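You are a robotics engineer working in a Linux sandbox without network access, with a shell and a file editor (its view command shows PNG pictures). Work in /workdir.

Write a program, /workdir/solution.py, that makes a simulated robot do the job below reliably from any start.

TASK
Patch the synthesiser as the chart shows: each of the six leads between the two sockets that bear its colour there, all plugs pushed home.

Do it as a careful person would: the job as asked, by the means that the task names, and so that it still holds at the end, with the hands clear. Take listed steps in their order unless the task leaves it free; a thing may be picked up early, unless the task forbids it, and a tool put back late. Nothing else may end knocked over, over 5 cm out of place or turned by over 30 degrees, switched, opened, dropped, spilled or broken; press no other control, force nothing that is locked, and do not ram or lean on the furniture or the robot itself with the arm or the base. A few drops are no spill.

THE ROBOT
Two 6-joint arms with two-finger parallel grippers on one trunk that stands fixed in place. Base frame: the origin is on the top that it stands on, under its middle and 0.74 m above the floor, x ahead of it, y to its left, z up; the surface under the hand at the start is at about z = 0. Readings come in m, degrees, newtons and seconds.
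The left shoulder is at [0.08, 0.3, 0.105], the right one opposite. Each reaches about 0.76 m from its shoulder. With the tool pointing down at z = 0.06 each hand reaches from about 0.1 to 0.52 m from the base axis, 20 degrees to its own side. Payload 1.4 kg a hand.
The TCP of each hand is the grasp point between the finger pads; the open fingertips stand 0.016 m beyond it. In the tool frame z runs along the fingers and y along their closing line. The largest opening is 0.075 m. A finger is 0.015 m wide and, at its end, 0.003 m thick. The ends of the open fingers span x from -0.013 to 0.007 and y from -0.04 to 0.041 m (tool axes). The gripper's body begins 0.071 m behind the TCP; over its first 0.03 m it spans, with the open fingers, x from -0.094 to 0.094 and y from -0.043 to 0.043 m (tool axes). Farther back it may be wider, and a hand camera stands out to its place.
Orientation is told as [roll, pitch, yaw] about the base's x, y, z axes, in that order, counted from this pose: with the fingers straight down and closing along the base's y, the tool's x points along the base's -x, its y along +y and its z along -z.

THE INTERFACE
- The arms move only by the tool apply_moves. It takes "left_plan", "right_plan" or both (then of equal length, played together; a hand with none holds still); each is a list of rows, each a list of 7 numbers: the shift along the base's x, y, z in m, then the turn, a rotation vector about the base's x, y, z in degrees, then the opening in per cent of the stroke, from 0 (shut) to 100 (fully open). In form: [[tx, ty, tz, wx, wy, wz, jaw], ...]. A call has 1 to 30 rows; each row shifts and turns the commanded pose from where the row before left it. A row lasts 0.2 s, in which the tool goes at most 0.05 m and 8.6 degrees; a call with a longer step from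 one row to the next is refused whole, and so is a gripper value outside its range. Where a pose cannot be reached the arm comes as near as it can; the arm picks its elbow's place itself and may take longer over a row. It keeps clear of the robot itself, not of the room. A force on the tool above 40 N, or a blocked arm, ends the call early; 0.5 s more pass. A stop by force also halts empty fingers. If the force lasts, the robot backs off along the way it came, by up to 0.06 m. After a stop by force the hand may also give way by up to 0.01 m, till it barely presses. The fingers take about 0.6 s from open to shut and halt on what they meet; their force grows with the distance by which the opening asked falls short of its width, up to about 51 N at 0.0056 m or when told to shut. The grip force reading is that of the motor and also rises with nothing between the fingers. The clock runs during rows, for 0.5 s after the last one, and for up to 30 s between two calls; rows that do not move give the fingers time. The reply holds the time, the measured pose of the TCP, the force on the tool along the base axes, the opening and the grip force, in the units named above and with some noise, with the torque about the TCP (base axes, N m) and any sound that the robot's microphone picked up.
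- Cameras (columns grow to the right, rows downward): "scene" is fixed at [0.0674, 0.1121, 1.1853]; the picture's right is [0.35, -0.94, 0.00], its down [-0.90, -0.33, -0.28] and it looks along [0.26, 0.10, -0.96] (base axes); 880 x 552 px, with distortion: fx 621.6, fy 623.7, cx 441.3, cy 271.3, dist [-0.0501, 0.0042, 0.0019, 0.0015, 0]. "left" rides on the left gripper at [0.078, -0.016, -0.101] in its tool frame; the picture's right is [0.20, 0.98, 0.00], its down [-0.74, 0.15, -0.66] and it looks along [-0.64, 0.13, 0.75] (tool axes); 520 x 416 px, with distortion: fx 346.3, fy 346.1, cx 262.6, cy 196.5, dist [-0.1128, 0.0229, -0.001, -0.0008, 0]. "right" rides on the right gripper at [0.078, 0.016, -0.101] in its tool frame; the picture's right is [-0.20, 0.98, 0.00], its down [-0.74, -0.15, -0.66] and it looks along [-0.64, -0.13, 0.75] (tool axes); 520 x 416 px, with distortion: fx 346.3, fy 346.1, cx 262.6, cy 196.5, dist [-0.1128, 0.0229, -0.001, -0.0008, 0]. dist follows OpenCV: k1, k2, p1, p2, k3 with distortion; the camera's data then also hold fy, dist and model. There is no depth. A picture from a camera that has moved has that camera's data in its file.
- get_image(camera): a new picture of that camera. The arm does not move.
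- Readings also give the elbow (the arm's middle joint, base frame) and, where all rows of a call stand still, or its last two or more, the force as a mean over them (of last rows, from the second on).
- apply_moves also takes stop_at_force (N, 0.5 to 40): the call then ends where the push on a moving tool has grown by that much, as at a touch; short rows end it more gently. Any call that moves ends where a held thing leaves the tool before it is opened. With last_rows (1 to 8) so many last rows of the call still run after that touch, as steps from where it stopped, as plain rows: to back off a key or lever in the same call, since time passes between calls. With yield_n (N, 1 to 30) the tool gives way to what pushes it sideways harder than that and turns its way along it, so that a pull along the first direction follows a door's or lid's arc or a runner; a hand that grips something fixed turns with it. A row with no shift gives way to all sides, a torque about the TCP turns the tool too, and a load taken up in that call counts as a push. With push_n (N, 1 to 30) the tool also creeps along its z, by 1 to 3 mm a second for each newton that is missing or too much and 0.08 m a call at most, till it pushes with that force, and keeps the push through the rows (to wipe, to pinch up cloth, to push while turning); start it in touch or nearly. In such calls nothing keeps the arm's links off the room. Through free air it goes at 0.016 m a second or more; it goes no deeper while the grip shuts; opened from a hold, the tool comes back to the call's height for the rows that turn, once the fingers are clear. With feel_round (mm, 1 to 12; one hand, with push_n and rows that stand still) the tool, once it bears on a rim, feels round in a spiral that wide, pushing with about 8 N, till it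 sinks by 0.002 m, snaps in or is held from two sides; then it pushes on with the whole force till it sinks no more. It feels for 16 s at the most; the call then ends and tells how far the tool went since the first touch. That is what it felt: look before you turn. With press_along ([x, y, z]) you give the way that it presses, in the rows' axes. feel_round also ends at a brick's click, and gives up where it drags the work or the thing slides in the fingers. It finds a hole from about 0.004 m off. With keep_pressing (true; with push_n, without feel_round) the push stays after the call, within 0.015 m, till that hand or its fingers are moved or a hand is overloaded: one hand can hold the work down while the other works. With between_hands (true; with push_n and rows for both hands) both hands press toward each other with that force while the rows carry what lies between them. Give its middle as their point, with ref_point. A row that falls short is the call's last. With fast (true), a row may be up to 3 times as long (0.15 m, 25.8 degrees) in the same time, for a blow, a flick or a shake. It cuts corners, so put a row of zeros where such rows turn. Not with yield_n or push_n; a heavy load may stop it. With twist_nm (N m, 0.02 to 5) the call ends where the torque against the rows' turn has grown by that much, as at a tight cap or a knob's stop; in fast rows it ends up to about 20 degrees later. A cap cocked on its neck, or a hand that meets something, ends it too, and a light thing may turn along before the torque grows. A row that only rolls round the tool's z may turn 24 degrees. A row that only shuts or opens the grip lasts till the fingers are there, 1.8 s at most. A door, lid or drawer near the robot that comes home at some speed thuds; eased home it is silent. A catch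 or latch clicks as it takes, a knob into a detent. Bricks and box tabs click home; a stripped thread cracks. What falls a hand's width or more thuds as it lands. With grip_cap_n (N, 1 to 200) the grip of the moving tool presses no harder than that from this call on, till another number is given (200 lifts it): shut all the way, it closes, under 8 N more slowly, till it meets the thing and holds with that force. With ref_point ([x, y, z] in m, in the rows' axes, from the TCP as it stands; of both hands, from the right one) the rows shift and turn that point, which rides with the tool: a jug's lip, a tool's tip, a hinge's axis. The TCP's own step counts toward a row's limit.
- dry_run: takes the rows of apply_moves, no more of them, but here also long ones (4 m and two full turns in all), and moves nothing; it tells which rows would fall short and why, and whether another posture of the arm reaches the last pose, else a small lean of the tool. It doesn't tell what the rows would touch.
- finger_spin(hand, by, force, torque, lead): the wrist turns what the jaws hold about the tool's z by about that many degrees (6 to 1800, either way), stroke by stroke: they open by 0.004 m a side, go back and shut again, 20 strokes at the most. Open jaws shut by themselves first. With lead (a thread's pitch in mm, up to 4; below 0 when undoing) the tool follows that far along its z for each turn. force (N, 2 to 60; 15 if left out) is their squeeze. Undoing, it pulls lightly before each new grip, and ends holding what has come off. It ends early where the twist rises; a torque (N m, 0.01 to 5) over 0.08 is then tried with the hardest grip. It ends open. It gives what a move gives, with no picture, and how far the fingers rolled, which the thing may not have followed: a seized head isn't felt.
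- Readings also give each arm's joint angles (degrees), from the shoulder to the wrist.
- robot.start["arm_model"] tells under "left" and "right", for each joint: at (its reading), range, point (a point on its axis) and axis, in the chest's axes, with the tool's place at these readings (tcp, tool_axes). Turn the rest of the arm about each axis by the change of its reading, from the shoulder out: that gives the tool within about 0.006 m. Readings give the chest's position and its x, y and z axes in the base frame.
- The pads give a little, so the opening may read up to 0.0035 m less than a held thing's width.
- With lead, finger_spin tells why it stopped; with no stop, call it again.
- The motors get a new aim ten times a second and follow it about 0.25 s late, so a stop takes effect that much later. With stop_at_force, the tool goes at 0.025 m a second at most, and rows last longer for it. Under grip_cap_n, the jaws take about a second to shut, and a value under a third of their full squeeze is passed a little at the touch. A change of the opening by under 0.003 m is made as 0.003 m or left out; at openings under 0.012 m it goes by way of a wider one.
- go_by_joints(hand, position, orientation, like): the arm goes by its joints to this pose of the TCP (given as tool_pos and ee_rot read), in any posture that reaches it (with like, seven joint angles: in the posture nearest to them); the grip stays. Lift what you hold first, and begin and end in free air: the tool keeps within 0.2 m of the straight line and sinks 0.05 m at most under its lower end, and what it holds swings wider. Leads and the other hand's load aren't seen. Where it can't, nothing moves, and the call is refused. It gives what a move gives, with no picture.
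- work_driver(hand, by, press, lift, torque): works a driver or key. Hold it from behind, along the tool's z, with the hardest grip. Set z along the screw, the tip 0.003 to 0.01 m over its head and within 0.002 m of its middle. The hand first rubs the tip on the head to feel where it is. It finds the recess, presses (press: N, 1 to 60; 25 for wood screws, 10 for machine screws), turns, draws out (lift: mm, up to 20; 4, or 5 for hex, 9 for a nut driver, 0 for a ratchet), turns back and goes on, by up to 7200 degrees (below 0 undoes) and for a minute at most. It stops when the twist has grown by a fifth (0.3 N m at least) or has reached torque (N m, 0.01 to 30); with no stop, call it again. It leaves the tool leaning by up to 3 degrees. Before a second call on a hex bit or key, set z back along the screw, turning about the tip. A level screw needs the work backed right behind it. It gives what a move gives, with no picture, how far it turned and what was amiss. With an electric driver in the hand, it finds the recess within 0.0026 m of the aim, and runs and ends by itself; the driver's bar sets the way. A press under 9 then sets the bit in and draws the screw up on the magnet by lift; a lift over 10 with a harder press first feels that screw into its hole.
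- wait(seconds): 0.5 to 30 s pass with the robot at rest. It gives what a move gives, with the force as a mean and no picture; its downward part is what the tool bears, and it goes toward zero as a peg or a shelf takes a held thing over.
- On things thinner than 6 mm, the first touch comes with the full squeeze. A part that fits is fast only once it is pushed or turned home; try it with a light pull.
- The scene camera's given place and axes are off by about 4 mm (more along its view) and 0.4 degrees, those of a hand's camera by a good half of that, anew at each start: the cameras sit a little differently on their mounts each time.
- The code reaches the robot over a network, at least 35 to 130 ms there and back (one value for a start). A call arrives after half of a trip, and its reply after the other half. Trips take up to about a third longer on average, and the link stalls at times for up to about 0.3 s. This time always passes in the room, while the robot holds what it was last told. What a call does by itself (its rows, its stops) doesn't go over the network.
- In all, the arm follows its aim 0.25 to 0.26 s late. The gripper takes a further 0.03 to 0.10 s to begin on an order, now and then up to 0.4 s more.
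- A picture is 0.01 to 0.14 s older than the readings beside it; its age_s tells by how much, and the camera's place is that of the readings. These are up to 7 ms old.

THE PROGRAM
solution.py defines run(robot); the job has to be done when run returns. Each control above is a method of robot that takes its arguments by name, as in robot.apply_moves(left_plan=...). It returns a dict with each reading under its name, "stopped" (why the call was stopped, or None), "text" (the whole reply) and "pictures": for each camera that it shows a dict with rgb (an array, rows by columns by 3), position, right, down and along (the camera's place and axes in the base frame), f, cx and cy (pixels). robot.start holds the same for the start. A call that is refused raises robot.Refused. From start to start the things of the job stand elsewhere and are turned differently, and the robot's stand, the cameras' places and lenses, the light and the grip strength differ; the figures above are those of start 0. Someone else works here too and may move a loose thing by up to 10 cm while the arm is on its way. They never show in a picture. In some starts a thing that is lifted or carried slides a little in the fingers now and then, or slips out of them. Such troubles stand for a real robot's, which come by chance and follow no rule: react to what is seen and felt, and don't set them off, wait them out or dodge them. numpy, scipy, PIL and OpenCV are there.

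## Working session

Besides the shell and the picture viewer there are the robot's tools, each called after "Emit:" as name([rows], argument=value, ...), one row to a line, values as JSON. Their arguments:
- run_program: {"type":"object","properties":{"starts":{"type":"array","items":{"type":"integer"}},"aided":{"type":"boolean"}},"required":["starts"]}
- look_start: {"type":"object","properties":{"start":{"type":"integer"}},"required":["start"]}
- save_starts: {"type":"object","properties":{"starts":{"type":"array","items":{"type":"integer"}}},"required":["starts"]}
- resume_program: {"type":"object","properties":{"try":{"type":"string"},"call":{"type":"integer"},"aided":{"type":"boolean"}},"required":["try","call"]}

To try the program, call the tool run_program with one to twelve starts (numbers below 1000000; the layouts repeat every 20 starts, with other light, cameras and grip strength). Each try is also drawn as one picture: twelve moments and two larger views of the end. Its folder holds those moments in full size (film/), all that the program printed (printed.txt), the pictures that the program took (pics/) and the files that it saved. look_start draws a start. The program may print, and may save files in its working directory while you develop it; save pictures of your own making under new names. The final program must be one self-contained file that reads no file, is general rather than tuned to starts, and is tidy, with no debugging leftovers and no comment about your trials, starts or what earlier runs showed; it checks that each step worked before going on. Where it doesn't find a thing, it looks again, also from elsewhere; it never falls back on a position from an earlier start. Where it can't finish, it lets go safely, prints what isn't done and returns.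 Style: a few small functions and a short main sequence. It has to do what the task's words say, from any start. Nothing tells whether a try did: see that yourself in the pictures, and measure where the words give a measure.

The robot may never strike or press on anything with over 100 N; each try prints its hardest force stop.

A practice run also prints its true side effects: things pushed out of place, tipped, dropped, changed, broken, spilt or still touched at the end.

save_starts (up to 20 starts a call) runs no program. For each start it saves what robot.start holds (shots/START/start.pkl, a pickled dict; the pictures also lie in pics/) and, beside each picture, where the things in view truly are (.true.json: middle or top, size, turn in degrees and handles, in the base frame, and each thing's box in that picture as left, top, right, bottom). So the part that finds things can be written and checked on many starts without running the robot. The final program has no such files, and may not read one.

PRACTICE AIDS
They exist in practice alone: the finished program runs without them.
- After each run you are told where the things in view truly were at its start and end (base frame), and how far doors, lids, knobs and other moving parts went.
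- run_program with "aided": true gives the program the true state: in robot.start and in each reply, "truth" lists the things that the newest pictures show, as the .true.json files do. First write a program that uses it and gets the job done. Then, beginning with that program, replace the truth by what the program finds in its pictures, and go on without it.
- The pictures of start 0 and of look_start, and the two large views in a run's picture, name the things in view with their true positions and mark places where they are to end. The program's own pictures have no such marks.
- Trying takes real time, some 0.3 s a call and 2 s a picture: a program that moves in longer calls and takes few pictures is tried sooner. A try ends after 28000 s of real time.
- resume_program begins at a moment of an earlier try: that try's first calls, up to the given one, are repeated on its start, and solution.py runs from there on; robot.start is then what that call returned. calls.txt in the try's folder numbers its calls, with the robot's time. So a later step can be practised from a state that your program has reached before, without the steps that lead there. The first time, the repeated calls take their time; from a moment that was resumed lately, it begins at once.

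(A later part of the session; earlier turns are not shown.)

```bash
cd /workdir && cat p4_job.py
```

```text
# Where the cameras go to see the grid and the chart, from the grid's middle, and the wrist's roll there.
GRID_VIEWS = {"left": [((-0.06, 0.05, 0.33), 100), ((-0.05, 0.1, 0.22), 100), ((-0.1, -0.02, 0.22), 50),
                       ((-0.13, 0.03, 0.2), None), ((-0.1, 0.08, 0.22), -50), ((-0.04, -0.08, 0.22), -100),
                       ((-0.05, 0.04, 0.26), -100), ((-0.1, 0, 0.35), -100), ((-0.1, 0, 0.3), 60)],
              "right": [((-0.05, -0.17, 0.3), 100), ((-0.1, -0.16, 0.22), 50), ((0, -0.22, 0.2), None),
                        ((-0.1, -0.02, 0.28), None), ((-0.02, -0.17, 0.22), -50), ((-0.08, -0.16, 0.27), -100),
                        ((-0.12, -0.1, 0.3), 100),
                        ((-0.05, -0.12, 0.3), -100)]}
CHART_VIEWS = [((-0.14, 0.02, 0.27), None), ((-0.12, -0.08, 0.3), None), ((-0.12, 0.1, 0.3), None),
               ((-0.12, 0.1, 0.3), 60), ((-0.12, -0.06, 0.3), -60), ((-0.16, 0.05, 0.33), None)]
CHECK_VIEWS = [((-0.2, 0, 0.24), None), ((-0.17, 0.14, 0.24), None), ((-0.17, -0.14, 0.24), None),
               ((-0.05, 0.22, 0.24), 60), ((-0.05, -0.22, 0.24), -60), ((-0.12, 0, 0.3), 100)]
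# Where the pin is set down, one try after another, in millimetres from the socket's middle.
TRIES = [(-1, 0), (-1, 0), (-2.5, 0), (0.5, 0), (-1, 1.5), (-1, -1.5), (-4, 0), (2, 0)]


class OutOfReach(Trouble):
    """A loose plug cannot be found or got at."""


def snapped(text):
    return "snap" in text


def holds(arm, grip):
    """Whether the opening tells of a plug's pin or body, whichever this grip is on."""
    return 0.0012 < arm.width < 0.005 if grip[1] > BODY_HALF else 0.009 < arm.width < 0.017


class Patcher:
    """Both arms at work on the synthesiser."""

    def __init__(self, robot):
        self.synth = Synth(np.array([0.33, 0.19, PANEL_Z]))
        self.left, self.right = self.arms = Arm(robot, "left", self.synth), Arm(robot, "right", self.synth)
        self.last_seen = {}              # colour: where its loose end is thought to be
        self.grasps = {}                 # socket: the left hand's pose at its plug, in the synthesiser's axes
        self.redo = set()                # sockets whose plugs are to be pulled out and put in again

    def rest(self, arm):
        side = np.sign(arm.foot[1])
        p = np.array([0.22, 0.45 * side, 0.22])
        if distance(arm.true_pose()[0], p) > 0.05:
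            arm.travel(p, turn(Z * 45 * side) @ turn(-Y * 30) @ TOOL_DOWN)

    def use(self, arm):
        self.rest(self.right if arm is self.left else self.left)

    def look_at(self, arm, target, eye, roll=None):
        self.use(arm)
        things, arm.opening = fixtures(self.synth), STROKE
        for lift in np.arange(0, 0.2, 0.03):
            p, R = arm.view_pose(eye + Z * lift, target, roll)
            if p[2] > self.synth.ground(p) + 0.07 and clearance(self.synth, things, p, R, STROKE) > 0.025:
                break
        with suppress(Trouble):          # any pose near the wanted one gives a view
            arm.travel(p, R)
        return arm.look()

    def survey(self, arm, wanted):
        """Calibrate this arm on the socket grid."""
        synth = self.synth
        for eye, roll in GRID_VIEWS[arm.name] * 2:
            view = self.look_at(arm, synth.origin - Y * 0.03 * (arm is self.right), synth.origin + eye, roll)
            sighting = sight_grid(view, synth.origin, not synth.sightings)
            if sighting:
                if not synth.sightings:
                    synth.origin = np.r_[(view.place - sighting[0])[:2], PANEL_Z]
                synth.sightings.append((view, sighting))
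                synth.calibrate(self.arms)
                wanted -= 1
                if not wanted:
                    return
        raise Trouble(f"the {arm.name} camera did not find the sockets")

    def chart(self):
        synth, tints = self.synth, {}
        for eye, roll in CHART_VIEWS * 2:
            target = synth.point(CHART_FOOT + CHART_UP * 0.19 + Y * eye[1] * 0.6)
            view = self.look_at(self.left, target, synth.origin + eye, roll)
            tints.update(chart_tints(view, synth))
            leads = pair_up(tints)
            if leads:
                synth.colours = list(leads)
                return leads
        raise Trouble("the chart could not be read")

    def anchor(self, colour):
        """The socket that already holds a plug of this lead, or None."""
        return next((socket for socket, plugged in self.synth.plugged.items() if plugged == colour), None)

    def wants(self, colour):
        """How many plugs of this lead are still loose."""
        return 2 - list(self.synth.plugged.values()).count(colour)

    def tether(self, colour):
        """Where this lead's cable leaves the plug that is in, or None."""
        return self.anchor(colour) and self.synth.socket(self.anchor(colour)) + Z * 0.04

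    def find(self, colour):
        """A view from above and the loose plugs of this colour in it."""
        synth, hint, tether = self.synth, self.last_seen.get(colour), self.tether(colour)
        spots = [np.array([0.43, -0.2, 0]), np.array([0.43, -0.42, 0])]
        spots += [synth.point(np.array([x, y, -PANEL_Z])) for x, y in
                  ((-0.05, 0.27), (-0.08, -0.25), (-0.1, 0), (0.05, 0), (0.08, -0.25), (0.08, 0.27))]
        spots += [np.array([0.25, -0.3, 0]), np.array([0.58, -0.3, 0])]
        spots = [spot for spot in spots if tether is None or distance(spot, tether) < 0.3]
        if hint is not None:
            spots = [hint] + sorted(spots, key=lambda spot: distance(spot, hint))
        for way, spot in itertools.product((1, -1), spots):
            arm = self.left if distance(spot[:2], self.left.foot[:2]) < 0.5 and spot[1] > -0.15 else self.right
            roll = 100 * way * np.sign(arm.joints(*arm.true_pose())[5])
            view = self.look_at(arm, spot, spot * [1, 1, 0] + Z * 0.35, roll)
            self.remember(view)
            plugs = loose_plugs(view, colour, synth)
            if plugs:
                return view, plugs
        raise OutOfReach("no loose plug of this lead was found")

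    def remember(self, view):
        """Note where the leads lie that are still to be plugged."""
        for colour in set(self.synth.colours) - set(self.synth.plugged.values()) - set(self.last_seen):
            plugs = loose_plugs(view, colour, self.synth)
            if plugs:
                self.last_seen[colour] = np.mean([plug.middle for plug in plugs], axis=0)

    def measure(self, first, colour, plug):
        """The plug's pose, with its height and slope, from a second view at a slant."""
        arm, synth = first.arm, self.synth

        def worth(side):
            eye = arm.camera_pose(*arm.view_pose(plug.middle + side * 0.17 + Z * 0.21, plug.middle))[0]
            ray = unit(eye - plug.middle)
            line = plug.middle + np.outer(np.arange(0.005, 0.1, 0.005), ray)
            hidden = (synth.ground(line - 0.01 * side) > line[:, 2] - 0.01).any() and plug.middle[2] < PANEL_Z
            return min(distance(ray, unit(first.place - plug.middle)), 0.6) - 0.4 * abs(ray @ plug.axis) - hidden

        side = max((turn(Z * swing) @ -arm.outward(plug.middle) for swing in (0, -45, 45, -90, 90)), key=worth)
        second = self.look_at(arm, plug.middle, plug.middle + side * 0.17 + Z * 0.21)
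        better, match = fit_loose_plug([first, second], colour, synth, plug)
        return better if match > 0.5 else plug

    def close_look(self, colour, plug, arm, giver, first):
        """The plug's pose put right from where this hand is. It lies, or `giver` holds it out."""
        view = arm.look()
        if giver:
            view.hide_fingers(*giver.true_pose(), giver.width)
            pivot = giver.true_pose()[1][:, 1]
            freedom = (pivot, pivot, (0.3, 2)) if first else (pivot, plug.axis, (1, 2))
        else:
            freedom = Z, Z, (0.2, 0.6) if first else (0.4, 0.6)
        plug, match = refit(view, colour, self.synth, plug, *freedom)
        if match < 0.35:
            raise Trouble("the plug is not where it should be")
        return plug

    def seize(self, colour, plug, arm, axes, grip, giver=None):
        """Measure the plug from two sides, close by, till it is where it was expected, and grip it."""
        further, deeper = 0.0, 0.0 if grip == UPRIGHT else 0.004 * np.sign(grip[0])
        for _ in range(3):
            pose = first_look(arm, self.synth, fixtures(self.synth), plug.middle, axes, grip)
            for looks in range(4):
                arm.go(*pose)
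                expected, plug = plug, self.close_look(colour, plug, arm, giver, not looks)
                middle = plug.middle + plug.axis * further + (plug.axis - axes[:, 2]) * grip[1]
                aligned = frame(plug.axis, axes[:, 0])
                if min(arm.slack(*gripping(plug.middle, aligned, grip, way)) for way in (-0.004, 0.02)) > 1:
                    middle, axes = plug.middle + plug.axis * further, aligned
                pose = gripping(middle, axes, grip, 0.02)
                if looks and distance(plug.tip, expected.tip) < 0.005:
                    break
            arm.go(*gripping(middle, axes, grip, 0.008))
            arm.go(*gripping(middle - axes[:, 0] * deeper, axes, grip), 0.008)
            arm.grip(0)
            if holds(arm, grip):
                return
            further += 0.003 * (grip[1] > BODY_HALF and arm.width > 0.005)
            self.withdraw(arm, 0.03)
            arm.grip(OPEN)
        raise Trouble(f"the {arm.name} hand did not get hold of the plug")

    def withdraw(self, arm, by, upward=0.0):
        """Let go and back off along the fingers."""
        arm.grip(0.021)
        p, R = arm.true_pose()
        arm.aim = arm.read
        arm.follow([arm.reachable(p + unit(Z * upward - R[:, 2]) * by * k, R) for k in (0.5, 1)], 0.02)

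    def take(self, colour, plug, arm, grip, lean):
        """Grip a lying plug so and lift it."""
        self.use(arm)
        axes, arm.opening = from_above(plug, grip, lean), OPEN
        arm.travel(*first_look(arm, self.synth, fixtures(self.synth), plug.middle, axes, grip))
        self.seize(colour, plug, arm, axes, grip)
        arm.lift(0.025)
        if not holds(arm, grip):
            raise Trouble("the plug slipped out")
        return arm, grip

    def fetch(self, colour):
        """Pick up a loose plug of this lead, moving it to a better place first if need be."""
        synth, tether = self.synth, self.tether(colour)
        for moves in range(3):
            view, plugs = self.find(colour)
            things = fixtures(synth)
            plugs.sort(key=lambda plug: best_pick(self.arms, synth, things, plug)[0])
            plug = self.measure(view, colour, plugs[0])
            others = [other for lead in synth.colours if lead != colour and self.wants(lead)
                      for other in loose_plugs(view, lead, synth)]
            things = np.concatenate([things] + [other.parts()[0] for other in plugs[1:] + others])
            self.last_seen[colour] = plugs[-1].middle
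            cost, *pick = best_pick(self.arms, synth, things, plug)
            ferry_cost, *ferry = (np.inf,) if cost < 3.5 + moves else best_ferry(self.arms, synth, things, plug, tether)
            if ferry_cost == np.inf == cost:
                break
            if ferry_cost == np.inf:
                return self.take(colour, plug, *pick)
            (arm, _), (p, R) = self.take(colour, plug, *ferry[:3]), ferry[3]
            arm.travel(p + Z * 0.02, R)
            arm.go(p, R, 0.008)
            self.withdraw(arm, 0.04, 1)
            self.last_seen[colour] = p
        raise OutOfReach("neither hand can get at the plug")

    def hand_over(self, colour, giver, taker, spot, axes, grip):
        """Pass the plug at this spot; `axes` and `grip` tell for each hand how it is held."""
        p, R = first_look(taker, self.synth, fixtures(self.synth), spot, axes[taker], grip[taker])
        moves = [(giver, gripping(spot, axes[giver], grip[giver])), (taker, taker.reachable(p - R[:, 2] * 0.04, R))]
        if distance(taker.true_pose()[0], spot) < 0.12:
            moves.reverse()
        taker.opening = OPEN
        for arm, pose in moves:
            arm.travel(*pose)
        if not holds(giver, grip[giver]):
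            raise Trouble("the plug slipped out")
        plug = in_fingers(grip[giver], giver.width).carried(*giver.true_pose())
        self.seize(colour, plug, taker, axes[taker], grip[taker], giver)
        self.withdraw(giver, 0.08)

    def stand_up(self, colour, holder, grip):
        """Have the left hand take the plug nearly in line with its fingers while the right one holds the pin."""
        stages = [(grip, BY_PIN), (UPRIGHT, BY_PIN)] if holder is self.left else [(UPRIGHT, grip)]
        tied = self.anchor(colour) is not None
        spot, ways = best_meetings(self.arms, self.synth, stages, self.tether(colour) if tied else self.last_seen[colour], tied)
        for grips, axes in zip(stages, ways):
            taker = self.right if holder is self.left else self.left
            self.hand_over(colour, holder, taker, spot, axes, dict(zip(self.arms, grips)))
            holder = taker
        self.rest(self.right)

    def lay_tail(self, colour, socket, side):
        """Let the lead hang from the left hand and set its other plug down on this side of the synthesiser."""
        arm, target = self.left, self.synth.socket(socket)
        way = self.synth.axes @ unit([-0.25 - 3 * socket_place(*socket)[0], side, 0])
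        spot = (target + way * 0.24) * [1, 1, 0] + Z * 0.2
        arm.travel(spot, frame(-Z, -arm.outward(spot)) @ turn(-Y * UPRIGHT[0]), 0.38)
        self.last_seen[colour] = (target + way * 0.18) * [1, 1, 0]

    def sight_tip(self, colour, held, on_panel=False):
        """The plug in the left fingers and the place of its pin's tip, by the panel's lettering."""
        view = self.left.look()
        self.synth.locate(view)
        held, match = held_plug(view, colour, self.synth, held, on_panel)
        if match < 0.4:
            raise Trouble("the plug is not in the fingers")
        return held, held.carried(*view.tool()).tip

    def steer(self, colour, held, target):
        """Lower the pin to just over `target`, correcting the way by sight; gives the plug and its tip's height."""
        for height in (0.0055, 0.0035, 0.003, 0.003):
            held, tip = self.sight_tip(colour, held)
            level = self.tip_height(held) - (tip - target)[2]
            if distance(tip[:2], target[:2]) < 0.0007 and tip[2] < target[2] + 0.007:
                break
            self.left.shift(target + Z * height - tip)
        return held, level

    def tip_height(self, held):
        return held.carried(*self.left.true_pose()).tip[2]

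    def press(self, held, force, tilts, done=snapped):
        """Push the pin down with this force, at one tilt after another, till `done`."""
        arm, load = self.left, force / STIFFNESS
        p, R = arm.true_pose(arm.aim)
        spot = (p + R @ held.tip)[:2]
        for tilt in tilts:
            tilted = R @ turn(Y * tilt)
            pose = np.r_[spot, self.tip_height(held) - load] - tilted @ held.tip, tilted
            if arm.slack(*pose) > 0:
                if done(arm.follow([pose], 0.004)):
                    return True
                load = np.clip(load + 0.5 * (force - arm.force[2]) / STIFFNESS, -0.02, 0.04)
        return False

    def hover(self, held, socket):
        """Bring the plug over the socket, making sure that the synthesiser is still there; gives the tool's axes."""
        arm, synth = self.left, self.synth
        for height in (0.08, 0.13, 0.16):
            R = push_axes(arm, synth, held, socket)
            arm.travel(synth.socket(socket) + Z * 0.03 - R @ held.tip, R)
            if synth.locate(arm.look()):
                return R
            arm.travel(*arm.reachable(synth.socket(socket) + Z * height - R @ held.tip, R))
            synth.seek(arm.look())
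        raise Trouble("the panel is not where it was")

    def push_home(self, colour, socket):
        """Set the pin in the socket and push till it snaps; False if it sticks. A miss shows where its tip truly is."""
        arm, held = self.left, in_fingers(UPRIGHT, self.left.width)
        R, target = self.hover(held, socket), self.synth.socket(socket)
        for offset in TRIES:
            aim = target + (R @ np.r_[offset, 0] * [1, 1, 0]) / 1000
            arm.go(aim + Z * 0.009 - R @ held.tip, R, 0.008)
            held, level = self.steer(colour, held, aim)
            if self.press(held, TOUCH, [0]):
                return True
            if self.tip_height(held) > level - 0.0035:
                held = self.sight_tip(colour, held, on_panel=True)[0]
            elif self.press(held, PUSH, ROCKING):
                return True
            elif not self.press(held, PULL, ROCKING, lambda _: self.tip_height(held) > level + 0.003):
                return False
            arm.lift(0.018)
        raise Trouble("the pin did not go into the socket")

    def plug_in(self, colour, socket):
        """Push the plug in the left hand home and let go of it."""
        arm, synth = self.left, self.synth
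        if not self.push_home(colour, socket):
            self.redo.add(socket)
        synth.plugged[socket] = colour
        arm.lift(-0.002)
        p, R = arm.true_pose()
        self.grasps[socket] = synth.local(p), synth.axes.T @ R
        self.withdraw(arm, 0.04, 1)

    def unplug(self, socket):
        """Take a plug as it was held when it went in, and pull it out."""
        arm, synth = self.left, self.synth
        p, R = synth.point(self.grasps[socket][0]), synth.axes @ self.grasps[socket][1]
        self.use(arm)
        arm.opening = OPEN
        arm.travel(p + unit(Z - R[:, 2]) * 0.04, R)
        arm.go(p + unit(Z - R[:, 2]) * 0.01, R, 0.008)
        arm.go(p, R, 0.008)
        arm.grip(0)
        held, level = in_fingers(UPRIGHT, arm.width), synth.socket(socket)[2]
        if holds(arm, UPRIGHT) and not self.press(held, PULL - 4, ROCKING, lambda _: self.tip_height(held) > level + 0.003):
            arm.lift(0)
            self.withdraw(arm, 0.04, 1)
            raise Trouble("the plug sticks in its socket")
        del synth.plugged[socket]
        self.redo.remove(socket)
        if not holds(arm, UPRIGHT):
            raise Trouble("the plug has come out of its socket")

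    def set_down(self, colour):
        """Let go of the plug low over the board, if a hand still holds it."""
        for arm in self.arms[::-1]:
            other = self.right if arm is self.left else self.left
            if arm.opening == 0 < other.opening and arm.width > 0.0012 and arm.true_pose()[0][2] > 0.05:
                spot = min(laying_places(self.synth, self.tether(colour)), key=lambda spot: abs(distance(spot, arm.foot) - 0.3))
                self.last_seen[colour] = spot
                with suppress(Trouble):
                    self.use(arm)
                    arm.lift(0.02)
                    arm.travel(*arm.reachable(spot + Z * 0.025, frame(-Z, -arm.outward(spot))))
            if arm.opening == 0:
                with suppress(Trouble):
                    self.withdraw(arm, 0.04, 1)

    def patch(self, colour, sockets):
        """Put both plugs of a lead into their sockets."""
        for _ in range(8):
            redo = [socket for socket in sockets if socket in self.redo]
            if not redo and not self.wants(colour):
                return
            try:
                if redo:
                    self.unplug(redo[0])
                else:
                    self.stand_up(colour, *self.fetch(colour))
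                if not self.anchor(colour):
                    sockets, side = route(self.synth, sockets, self.last_seen[colour])
                    self.lay_tail(colour, sockets[0], side)
                self.plug_in(colour, next(socket for socket in sockets if socket not in self.synth.plugged))
            except Trouble as trouble:
                print(f"Lead between sockets {sockets[0]} and {sockets[1]}: {trouble}.")
                if isinstance(trouble, OutOfReach) and self.anchor(colour):
                    self.redo.add(self.anchor(colour))
                self.set_down(colour)

    def inspect(self):
        """Look over the panel from several sides; a plug that is not seen fully home is to be put in again."""
        synth, unseen = self.synth, set(self.synth.plugged)
        for eye, roll in CHECK_VIEWS:
            view = self.look_at(self.left, synth.origin, synth.origin + eye, roll)
            if synth.locate(view) or synth.seek(view):
                unseen = {socket for socket in unseen if not seated(view, synth, socket)}
            if not unseen:
                return
        self.redo |= unseen

    def unfinished(self, leads):
        return [socket for sockets in leads.values() for socket in sockets if socket in self.redo or socket not in self.synth.plugged]


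def run(robot):
    job = Patcher(robot)
    try:
        job.survey(job.left, 7)
        job.synth.learn_panel(job.arms[:1])
        leads = job.chart()
        job.survey(job.right, 6)
        job.synth.learn_panel(job.arms)
        for _ in range(3):
            for colour, sockets in sorted(leads.items(), key=lambda lead: np.sum(lead[1], axis=0)[1]):
                job.patch(colour, sockets)
            job.inspect()
            if not job.unfinished(leads):
                break
        else:
            print(f"Not done: no plug is home in the sockets {job.unfinished(leads)}, given as (column, row).")
    except Trouble as trouble:
        print(f"Not done: {trouble}.")
    for arm in job.arms:
        with suppress(Trouble):
            job.rest(arm)
```

```bash
cd /workdir && cat tools.py v2.py sum.py | head -150
```

```text
import pickle, json, numpy as np, cv2
def load(s): return pickle.load(open(f'/workdir/shots/{s}/start.pkl','rb'))
def save(name, rgb): cv2.imwrite(f'/workdir/tmp/{name}.png', np.ascontiguousarray(rgb[...,::-1]))
def grid(ims, cols):
    h=max(i.shape[0] for i in ims); w=max(i.shape[1] for i in ims)
    rows=(len(ims)+cols-1)//cols
    out=np.zeros((rows*h,cols*w,3),np.uint8)
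    for k,i in enumerate(ims):
        if i.ndim==2: i=np.dstack([i]*3)
        out[k//cols*h:k//cols*h+i.shape[0], k%cols*w:k%cols*w+i.shape[1]]=i
    return out
def rd(path): return cv2.imread(path)[...,::-1].copy()
def sheet(paths, cols, name, scale=1.0):
    ims=[]
    for p in paths:
        im=rd(p)
        if scale!=1: im=cv2.resize(im,None,fx=scale,fy=scale,interpolation=cv2.INTER_AREA if scale<1 else cv2.INTER_CUBIC)
        cv2.putText(im,p.split('/')[-1][:-4],(4,16),0,0.55,(255,0,0),2); ims.append(im)
    save(name,grid(ims,cols))
import glob
def runlog(n,k=-1): return pickle.load(open(sorted(glob.glob(f'/workdir/runs/{n}*'))[k]+'/log.pkl','rb'))
def Kmat(c): return np.array([[c['f'],0,c['cx']],[0,c.get('fy',c['f']),c['cy']],[0,0,1]])
def proj(c,P):
    R=np.array([c['right'],c['down'],c['along']]); P=np.array(P,float); sh=P.shape
    return cv2.projectPoints((P.reshape(-1,3)-c['position'])@R.T,np.zeros(3),np.zeros(3),Kmat(c),np.array(c.get('dist',np.zeros(5)),float))[0].reshape(sh[:-1]+(2,))
def plane(c,o,u,v,ur,vr,res):
    U,V=np.meshgrid(np.arange(*ur,res),np.arange(*vr,res))
    m=proj(c,o+U[...,None]*u+V[...,None]*v).astype(np.float32)
    return cv2.remap(c['rgb'],m[...,0],m[...,1],cv2.INTER_CUBIC)
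def devlog(n,k=-1):
    D=pickle.load(open(sorted(glob.glob(f'/workdir/runs/{n}*'))[k]+'/log.pkl','rb'))
    for e in D['log']: e['pic']['rgb']=cv2.imdecode(e['pic']['rgb'],1)
    return D
def label(im,t):
    im=np.ascontiguousarray(np.clip(im,0,255).astype(np.uint8)); cv2.putText(im,str(t),(4,18),0,0.6,(255,0,0),2); return im
def small(im,f): return cv2.resize(im,None,fx=f,fy=f,interpolation=cv2.INTER_AREA if f<1 else cv2.INTER_CUBIC)
import sys
from off import *
# v2.py run idx cols scale half : crops round the logged 'plug' with outlines
D=T.devlog(*[int(a) if i else a for i,a in enumerate(sys.argv[1].split(":"))]); idx=[]
for w in sys.argv[2].split(','):
    a=w.split('-'); idx+=range(int(a[0]),int(a[-1])+1)
ims=[]; f=float(sys.argv[4]); h=int(sys.argv[5])
for i in idx:
    e=D['log'][i]; v=mkview(e); ps=[]
    if 'plug' in e: m,ax=e['plug']; ps=[Plug(m,ax[:,2],ax[:,1])]
    if 'held' in e: v.place,v.axes=e['pose']; ps=[Plug(e['held'][0],e['held'][1][:,2],e['held'][1][:,1]).carried(*v.tool())]
    im=draw(v,ps,f=f); c=np.clip(v.pixels(ps[0].middle if ps else v.tool()[0]),h,np.subtract(v.size,h))
    c=(c*f).astype(int); H=int(h*f)
    ims.append(T.label(im[c[1]-H:c[1]+H,c[0]-H:c[0]+H],i))
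T.save('s',T.grid(ims,int(sys.argv[3])))
import sys,glob,re
for d in sorted(glob.glob(f'/workdir/runs/{sys.argv[1]}*')):
    print('##',d.split('/')[-1]); line=''; home=False
    try: L=open(d+'/ev.txt').read().split('\n')
    except Exception: continue
    for l in L:
        w=l.split()
        if len(w)<4: continue
        k=w[3]; r=re.sub(r'\s+',' ',re.sub(r'\[\s+','[',' '.join(w[4:]))).replace('. ',' ').replace('.]',']').replace(' ]',']')
        if k=='-----': line+=f"{w[1]} {r[6:]}:"
        elif k=='refit':
            m=[float(x) for x in re.search(r'\[([^\]]*)\]',r).group(1).split()]; tn,ma=re.search(r' t(\d+) m(\S+)',r).groups()
            if w[4][1:]=='L' and line.endswith(':'): line+=f" {w[2]}"+re.search(r'm\S+ (\[.*?\] h\S+ d\S+)',r).group(1)
            if max(map(abs,m))>7 or float(ma)<0.6 or int(tn)>20: line+=f" {w[2]}{w[4]}({m[0]:.0f},{m[1]:.0f},{m[2]:.0f})t{tn}m{ma[1:]}"
        elif k in('seek','inspect'): line+=f' {k.upper()} {r}'
        elif k=='unplug': line+=' UNPLUG'
        elif k=='take': line+=f" {r[0].upper()}{w[5]}{w[6] if w[6]!='l0' else ''}"
        elif k=='best_ferry': line+=f" F{w[4]}"
        elif k=='best_meetings': line+=' M'+w[4][4:]
        elif k=='grip' and not(0.0105<float(w[5][1:])<0.0115 or 0.0015<float(w[5][1:])<0.0024): line+=f" {w[4][0]}{w[5].replace('0.0','')}"
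        elif k=='HOME': home=True
        elif k=='held_plug':
            t=re.search(r'T(\d+)/',r); m=[[float(x) for x in g.split()] for g in re.findall(r'\[([^\]]*)\]',r)]
            if home: line+=f" H({m[1][0]:.1f},{m[1][1]:.1f},{m[1][2]:.0f})"+('?' if 'NOLOC' in r else ''); home=False
            elif 'PANEL' in r: line+=f"|({m[1][0]:.1f},{m[1][1]:.1f})"+(f"T{t.group(1)}" if t else '')
            else: line+='.' if 'NOLOC' not in r else '?'
        elif k=='rock':
            n=len(w)-7
            if w[4]=='14': line+=f"{w[6].split('/')[0]}" if n else 'X'
            else: line+=f" {'push' if float(w[4])>0 else 'pull'}{n}{'' if w[-1]=='True' else '!'}"
        elif k=='!' and 'snap' not in r and 'stops so' not in r: line+=' <'+r.replace("None ['heard: ",'').replace("']",'')[:50]+'>'
        elif k=='PRINT': print(line,'\n    !!',w[1],w[2],r.split(': ',1)[-1]); line='   '
        elif k=='plug_in': print(line,'=>',r[-6:].replace(', ',''),w[0]); line=''
    if line.strip(): print(line)
```

```bash
cd /workdir && python3 sum.py 044 | cut -c1-330; cat off.py v.py
```

```text
## 044_start0
c48 red: v23[426 -96 4] h-179 d7 Ra114 M182....1.6|(6.1,1.9)T2....-8.4 push1 => (00) 273/379
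c115 red: v42[351 634 20] h108 d8 La-65 M209 lw123...-6.5 push3 => (10) 392/601
c168 yellow: v61[228 578 16] h180 d9 La90 M389..3.2|(5.6,2.7)T4....-7.6 push3 => (01) 567/893
c249 yellow: v77[245 650 15] h125 d4 lw147 La70 M197..2.0|(5.3,-0.5)T4...-7.7 push3 => (30) 676/1101
c307 blue: v92[499 -209 9] h159 d-6 Ra114 M243....-7.4 push1 => (40) 770/1266
c351 blue: v103[344 9 20] h-124 d5 La90 M141 v107lH(8,-1,-4)t0m.93...0.5|(2.5,0.9)T2...-7.4 push1 => (11) 883/1446
c410 purple: F1.9 v120rL(0,12,3)t30m.54 Ra90 La-75 M188...2.8|(5.0,-1.1)T1..-7.6 push2 => (51) 1068/1729
c493 purple: v139[366 8 27] h-108 d24 La60 M147 rw024..-5.7 push1 => (31) 1162/1894
c540 orange: v150[240 47 15] h-176 d-1 La100 M208...-5.8 push4 => (50) 1289/2109
c604 orange: v164[382 35 18] h-121 d-0 La90 M143...0.8|(2.7,-0.9)....-0.4|(2.6,-1.4)...-0.6|(3.0,-0.9)..-4.4 push2 => (42) 1417/2387
c682 green: v188[228 542 19] h-179 d3 La100 M413 rw024...1.3|(3.5,-0.1)T0...-7.2 push1 => (22) 1552/2656
c753 green: v206[242 557 20] h97 d-0 La-75 M198 v209rH(1,-0,-0)t5m.48 rw027....0.6|(0.5,1.1)T0...-2.9|(-2.9,1.1)T1....2.5|(3.4,0.4)T1....-3.8 push11 => (41) 1704/3055
 INSPECT redo set() n12
## 044_start1
c42 red: v21[348 -248 4] h-176 d4 Ra114 M246....3.0|(6.7,-1.9)T3..-6.7 push2 => (00) 234/358
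c94 red: v35[317 443 18] h110 d5 La90 M194...0.9|(5.1,-1.0)T2..-5.0 push2 => (10) 352/571
c152 yellow: v50[195 467 18] h179 d-1 La100 M285 v53rH(0,2,0)t0m.45...-8.0 push1 => (01) 465/768
c204 yellow: v62[296 482 17] h114 d0 La90 M194....-9.1 push3 => (30) 577/970
c259 blue: v75[451 -309 0] h-180 d4 Ra114 M310 v80lH(6,-1,-7)t2m.95....3.8|(4.7,-4.7)T2....-7.2 push2 => (40) 706/1191
c329 blue: v94[297 -121 23] h-128 d0 lw148 La90 M129 lw143....2.6|(5.4,-0.3)T5....-7.7 push4 => (11) 827/1405
c396 purple: v112[391 -400 2] h-180 d-2 Ra114 M400 v117lH(5,-1,-9)t7m.95 
    !! c433 v118 the right hand cannot reach [0.359 -0.192 0.229].
   c438 purple: v121[164 12 22] h72 d-3 lw155 La90 M204 lw16....1.6|(3.7,-2.2)T2..-3.3 push2 => (51) 1038/1742
c500 purple: v137[265 -185 23] h-120 d-2 La-55 M130 v139rH(2,3,9)t9m.78 rw024..-5.2 push1 => (31) 1135/1920
c548 orange: v148[193 -99 20] h179 d-3 La90 M214 v152lH(9,-0,-4)t1m.83....8.9|(19.6,-3.3)T90 
    !! c598 v159 the plug is not in the fingers.
   c602 orange: v162[167 64 17] h-113 d4 La-75 M208....-6.7 push5 => (50) 1355/2343
c659 orange: v175[326 -126 17] h-124 d-5 La-65 M147 v177rH(9,1,3)t4m.86....1.7|(2.2,-2.1)....1.9|(2.1,-2.9)....1.6|(4.8,-2.4)....-5.4 push3 => (42) 1493/2655
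c750 green: <None ["left hand out of reach, approached as far a> <None ["left hand out of reach, approached as far a> 
    !! c764 v205 the left arm stopped short: None.
   c764 green: v208[194 397 18] h177 d2 La80 M294 v212lH(7,0,-4)t0m.96...2.8|(4.4,-2.5)T1..-3.8 push1 => (22) 1659/2932
c826 green: v223[296 346 21] h137 d21 La80 M195....1.0|(6.7,-2.7)T2...-1.3|(5.2,-1.9)T1..-4.7 push5 => (41) 1782/3242
 INSPECT redo set() n12
## 044_start14
c35 red: v18[385 -193 5] h-179 d7 Ra114 M210....-0.4|(2.7,-0.5)T3....-7.9 push3 => (00) 224/338
c93 red: v34[346 484 18] h114 d11 La80 M194....-0.2|(2.8,-0.6)T2...-8.2 push2 => (10) 342/562
c155 yellow: v51[218 516 17] h180 d-3 La90 M349....-7.0 push3 => (01) 457/784
c211 yellow: v64[377 551 14] h93 d2 La-75 M195....-7.6 push3 => (30) 594/1092
c280 blue: v80[409 -259 6] h-180 d3 Ra114 M260....-7.6 push4 => (40) 688/1251
c327 blue: v91[327 -70 21] h-127 d4 La90 M139 v93rH(7,0,0)t13m.78 v95lH(7,-1,-2)t1m.94...-7.8 push3 => (11) 786/1413
c378 purple: v103[424 -386 8] h-174 d2 Ra114 M308....-7.3 push2 => (51) 882/1564
c425 purple: v115[291 -182 16] h-115 d11 La-45 M122 v117rH(4,3,10)t2m.87 v119lH(8,-0,-1)t1m.93...-7.5 push1 => (31) 981/1750
c474 orange: v127[224 -21 17] h-178 d-1 La90 M207 v131lH(7,-1,-4)t3m.86....0.2|(2.6,-0.8)T4....-0.2|(2.6,-0.7)T3....-0.6|(2.7,-0.4)T3...0.1|(0.2,-0.8)T3....-4.4 push5 => (50) 1135/2097
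c575 orange: v159[338 -181 14] h-114 d3 lw152 La-45 M123 v165lH(7,-1,-2)t1m.91 lw154...-7.1 push3 => (42) 1240/2297
c631 green: v173[216 406 17] h-176 d4 La90 M356...-6.3 push1 => (22) 1349/2513
c685 green: v186[311 402 25] h119 d28 La80 M161....0.1|(-16.8,-4.6)T2 
    !! c735 v197 the plug is not in the fingers.
   c739 green: v200[215 49 25] h125 d27 La80 M161....-6.5 push3 => (41) 1546/2891
 INSPECT redo set() n12
## 044_start3
c39 red: v20[364 -277 4] h-172 d5 Ra114 M218...1.2|(3.2,0.2)T2..-6.4 push2 => (00) 224/359
c87 red: v33[311 463 21] h132 d5 La90 M198....1.3|(3.9,-1.7)T3....-8.3 push3 => (10) 351/599
c154 yellow: v51[203 436 16] h-180 d-1 La90 M317 v54rH(1,1,0)t1m.58..2.5|(3.9,0.3)T2...-5.2 push2 => (01) 473/850
c214 yellow: v66[326 421 19] h129 d-2 La90 M193....-7.8 push3 => (30) 582/1043
c267 blue: v79[391 -316 3] h-172 d2 Ra114 M302 v81lH(5,-1,-8)t2m.96...2.4|(4.8,-4.5)T1....-8.7 push2 => (40) 684/1230
c320 blue: v94[316 -116 22] h-126 d3 La90 M134 rw029..-6.6 push1 => (11) 782/1380
c368 purple: v105[419 -392 2] h159 d2 Ra114 M368 v109lH(5,-1,-7)t3m.96....1.8|(3.1,-2.3)T1....-7.6 push3 => (51) 899/1574
c430 purple: v123[250 -220 15] h-112 d9 La-45 M126 v125rH(5,3,10)t3m.85..-3.4 push2 => (31) 1017/1787
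c489 orange: v136[208 -62 18] h179 d-5 La90 M215 v140lH(10,0,-3)t2m.81..2.4|(3.5,-0.5)T4....-6.4 push5 => (50) 1138/2022
c553 orange: v152[312 -229 12] h-121 d3 v154lL(-2,3,3)t36m.54 La-55l12 M123....-6.1 push4 => (42) 1260/2247
c616 green: <None ["left hand out of reach, approached as far a> La80 M323..3.4|(4.4,-1.7)T2....-7.5 push1 => (22) 1383/2502
c679 green: v184[303 359 25] h118 d27 La80 M167 v188lH(8,-1,-2)t0m.93... 
    !! c724 v193 the plug is not in the fingers.
   c728 green: v196[196 27 24] h97 d24 v196lL(-7,-2,-17)t18m.76 La80 M167. 
    !! c768 v203 the plug is not in the fingers.
   c772 green: v206[234 44 28] h28 d33 lw v209lL(1,-0,-1)t30m.83 v210lL(24,2,-24)t0m.00 
    !! c793 v210 the plug is not where it should be.
   c793 green: Finf 
    !! c798 v212 neither hand can get at the plug.
    <pop> pull2 UNPLUG.. 
    !! c811 v215 the plug is not in the fingers.
   c815 green: v218[305 -65 18] h-83 d9 v218lL(-3,23,-8)t36m.67 v219lL(2,11,-6)t25m.51 v220lL(10,9,-19)t8m.70 v221lL(-2,0,3)t34m.71 <stopped in row 1 (left hand): the force on the too> 
    !! c831 v221 the left arm stopped short: stopped in row 1 (left hand): the force on the tool passed its limit at 40 N (the readings are from after the stop); the commanded pose is now the measured one.
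## 044_start5
c32 red: v16[449 -189 1] h-179 d5 Ra114 M228..2.7|(5.2,0.8)T2...-8.1 push1 => (00) 208/324
c80 red: v29[338 499 17] h116 d6 La90 M197..-0.1|(2.8,-0.4)T3..-4.6 push3 => (10) 323/534
c136 yellow: v43[230 518 17] h178 d-2 La90 M350..0.4|(1.2,0.3)T0..-3.9 push2 => (01) 441/762
c193 yellow: v57[384 553 14] h92 d0 La-75 M199....-7.7 push4 => (30) 572/1074
c262 blue: v73[540 -252 0] h168 d-6 rw103 Ra114 M307 v79lH(7,-1,-7)t5m.96....2.0|(3.6,-1.3)T2....-0.8|(1.2,-2.0)T2....-0.8|(3.4,-1.0)T2...-4.7 push3 => (40) 730/1342
c360 blue: v102[347 -78 22] h-122 d6 rw Ra114 M125 lw156...-8.2 push1 => (11) 829/1470
c410 purple: v114[373 -350 2] h147 d2 Ra114 M277 
    !! c450 v121 the right hand cannot reach [0.364 -0.188 0.189].
   c455 purple: v124[338 393 20] h-85 d-3 La100 M320....-6.0 push2 => (51) 1036/1795
c510 purple: v137[317 -108 18] h-114 d7 Ra114 M122....-8.8 push3 => (31) 1124/1939
c554 orange: v148[231 -13 17] h-178 d1 La90 M206. 
    !! c596 v155 the plug is not in the fingers.
   c600 orange: v158[324 395 16] h79 d1 La-75l-12 M348... 
    !! c647 v167 the plug is not in the fingers.
   c651 orange: v170[342 387 13] h-28 d-0 lw122 La-55 M344 v172rH(12,4,12)t25m.76 v173rH(-3,-10,-2)t3m.59. 
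    !! c706 v180 the plug is not in the fingers.
   c710 orange: v183[339 396 15] h-58 d2 La80 M349....-4.3 push5 => (50) 1570/2849
c770 orange: Finf 
    !! c777 v197 neither hand can get at the plug.
    <pop> pull1 UNPLUG.. 
    !! c789 v200 the plug is not in the fingers.
## 044_start7
c31 red: v16[390 -322 5] h180 d4 Ra114 M252..-5.7 push4 => (00) 202/295
c72 red: v25[327 459 8] h112 d5 La80 M165 v28rH(0,2,0)t2m.36....-1.1|(3.1,-1.8)T4...-8.6 push4 => (10) 332/527
c137 yellow: v42[229 418 16] h-178 d-1 La100 M241 v45rH(0,1,0)t0m.23 
    !! c157 v45 the plug is not where it should be.
   c162 yellow: v48[178 -6 11] h-146 d-1 La90 M212 v50rH(7,1,2)t12m.81....-5.5 push4 => (30) 528/828
c221 yellow: v61[374 -179 22] h-101 d23 lw155 La-45l24 M127 lw157...-6.9 push4 => (01) 637/1013
c274 blue: v74[521 -364 4] h-163 d-5 Ra114 M385...-3.7|(-1.6,2.1)T1..2.8|(3.4,-3.2)T1...-0.8|(2.5,-3.2)T1...-4.9 push2 => (40) 759/1263
c342 blue: v95[329 -185 18] h-132 d5 La90l12 M128...-6.7 push30! pull7..-3.9 push30! pull1..-6.7 push2 => (11) 983/1751
c474 purple: v111[446 -465 5] h-151 d1 Ra114 M463....-4.3 push12 => (51) 1086/1945
c527 purple: v122[325 -271 9] h-102 d19 v123rL(-3,-2,-8)t0m.57 v126rL(-3,-2,-8)t2m.59 v128rL(0,-1,8)t5m.86 Ra114 M123...-5.6 push5 => (31) 1209/2133
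c596 orange: v139[243 -112 16] h-178 d-1 La100 M219?...-2.9|(-0.4,-0.7).??.3.0|(4.0,-0.8)...?-5.5 push18 => (50) 1366/2489
c690 orange: v162[328 -273 8] h-109 d22 Ra114 M129....-7.5 push5 => (42) 1457/2643
c737 green: v173[234 288 16] h175 d9 v173lL(2,6,6)t26m.51 lw v176lL(1,-5,1)t45m.37 v177lL(0,0,-1)t12m.39 v178lL(-1,-9,-6)t30m.79 lw v180lL(-3,14,2)t40m.43 v181lL(0,6,4)t45m.91 lw 
    !! c782 v182 the left hand did not get hold of the plug.
   c782 green: <None ['right hand out of reach, approached as far > 
    !! c788 v184 the right arm stopped short: None.
   c788 green: <None ['right hand out of reach, approached as far > 
    !! c795 v186 the right arm stopped short: None.
   c795 green: Finf <None ['right hand out of reach, approached as far > 
    !! c802 v188 the right arm stopped short: None.
   c802 green: Finf v191rL(-1,-12,3)t32m.59 <None ['right hand out of reach, approached as far > 
    !! c814 v191 the right arm stopped short: None.
import time,sys
exec(open('/workdir/p1_arm.py').read()); exec(open('/workdir/p2_see.py').read())
import tools as T
np.set_printoptions(precision=4,suppress=True,linewidth=200)
def mkview(e,D=None):
    a=Arm.__new__(Arm); a.name=e['cam']; a.foot=e['foot']; a.mount=e['mount']; a.width=e['width']
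    a.errors=D['errors'][a.name] if D else e['errors']; a.white=D['white'][a.name] if D else e['white']
    a.errors=np.r_[a.errors,0,0,0][:15]
    v=View(a,e['pic']); v.truth=e['truth']; return v
def mksynth(D):
    s=Synth(D['origin']); s.axes=D['axes']; s.map=D['map']; s.colours=list(D.get('colours',[])); return s
def cname(c):
    h=np.angle(c,deg=True)%360
    return min({'red':25,'orange':52,'yellow':78,'green':170,'blue':245,'purple':305}.items(),key=lambda kv:abs(kv[1]-h))[0]
def draw(view,plugs,im=None,f=1):
    im=np.clip(255*(np.clip(view.rgb,0,255)/255)**0.7,0,255).astype(np.uint8) if im is None else im
    if f!=1: im=T.small(im,f)
    for p in plugs:
        for part in p.parts():
            h=cv2.convexHull((((view.pixels(part)+0.5)*f-0.5)*16).astype(np.int32)); cv2.polylines(im,[h],True,(255,255,255),1,cv2.LINE_AA,4)
        cv2.circle(im,tuple(((view.pixels(p.tip)+0.5)*f-0.5).astype(int).tolist()),2,(255,0,255),-1)
    return im
COL={n:complex(m*np.exp(1j*np.radians(h))) for n,h,m in (('red',32,.47),('orange',56,.43),('yellow',80,.39),('green',165,.32),('blue',-108,.38),('purple',-62,.27))}
import sys
from off import *
# v.py run idx,idx,a-b cols scale [crop x0,y0,x1,y1]
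D=T.devlog(*[int(a) if i else a for i,a in enumerate(sys.argv[1].split(":"))]); idx=[]
for w in sys.argv[2].split(','):
    a=w.split('-'); idx+=range(int(a[0]),int(a[-1])+1)
ims=[]; f=float(sys.argv[4])
for i in idx:
    e=D['log'][i]; v=mkview(e); ps=[]
    if 'held' in e:
        v.place,v.axes=e['pose']; ps=[Plug(e['held'][0],e['held'][1][:,2],e['held'][1][:,1]).carried(*v.tool())]
    im=draw(v,ps if f>1 else [],f=f)
    if len(sys.argv)>5:
        c=[int(int(x)*f) for x in sys.argv[5].split(',')]; im=im[c[1]:c[3],c[0]:c[2]]
    ims.append(T.label(im,i))
T.save('s',T.grid(ims,int(sys.argv[3])))
```

```bash
cd /workdir && python3 v.py 044_start5 153-155,165-167,179,180,199,200 4 0.85 && cp tmp/s.png tmp/a.png && python3 v.py 044_start3 189-193,201-203,214,215 4 0.85 && cp tmp/s.png tmp/b.png; grep -n -A12 "v153 " runs/044_start5/ev.txt | cut -c1-220 | head -30
```

```text
249:1191/2024 c585 v153 refit lH d[0.4 0.1 0.1] t2 m0.89 [253. -53. 224.] h-74 d42 q[-55 -18  23  31   0 -66]
250:1196/2034 c588 v153 grip left w0.011
251-1218/2089 c596 v155 held_plug orange [-7.7  3.5 -6.7] a16 m0.00 tip(5, 0)[ 5.5  2.  16. ] tilt0 F-0.2
252-1218/2089 c596 v155 PRINT Lead between sockets (5, 0) and (4, 2): the plug is not in the fingers.
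253-1226/2112 c600 v155 ----- start orange
254-1233/2121 c602 v156 loose_plugs orange [324. 396.  14.] h78 d-0
255-1239/2126 c604 v157 fit_loose_plug [324. 396.  17.] h78 d0 m0.76
256-1239/2126 c604 v157 loose_plugs green [229. 447.  16.] h180 d-1; [233. 413.  15.] h-180 d-1
257-1246/2134 c607 v158 refit lL d[ 0.1  0.3 -0.8] t1 m0.90 [324. 395.  16.] h79 d1 q[ 40  16  15  66 -22 -34]
258-1250/2137 c609 v159 refit lL d[-0.4 -0.4  0.9] t11 m0.92 [325. 396.  17.] h77 d12 q[ 25  -7  40  41   2 -54]
259-1255/2143 c612 v159 grip left w0.011
260-1256/2147 c613 v159 take left a-75 l-12 w0.011
261-1256/2149 c613 v159 best_meetings span348 [300. 150. 260.] h-55 d-42 [300. 150. 260.] h-91 d43
262-1276/2182 c619 v160 refit rH d[-1.1  0.5  2. ] t12 m0.91 [303. 151. 262.] h-47 d-53 q[  86   11    7   12  -61 -104]
```

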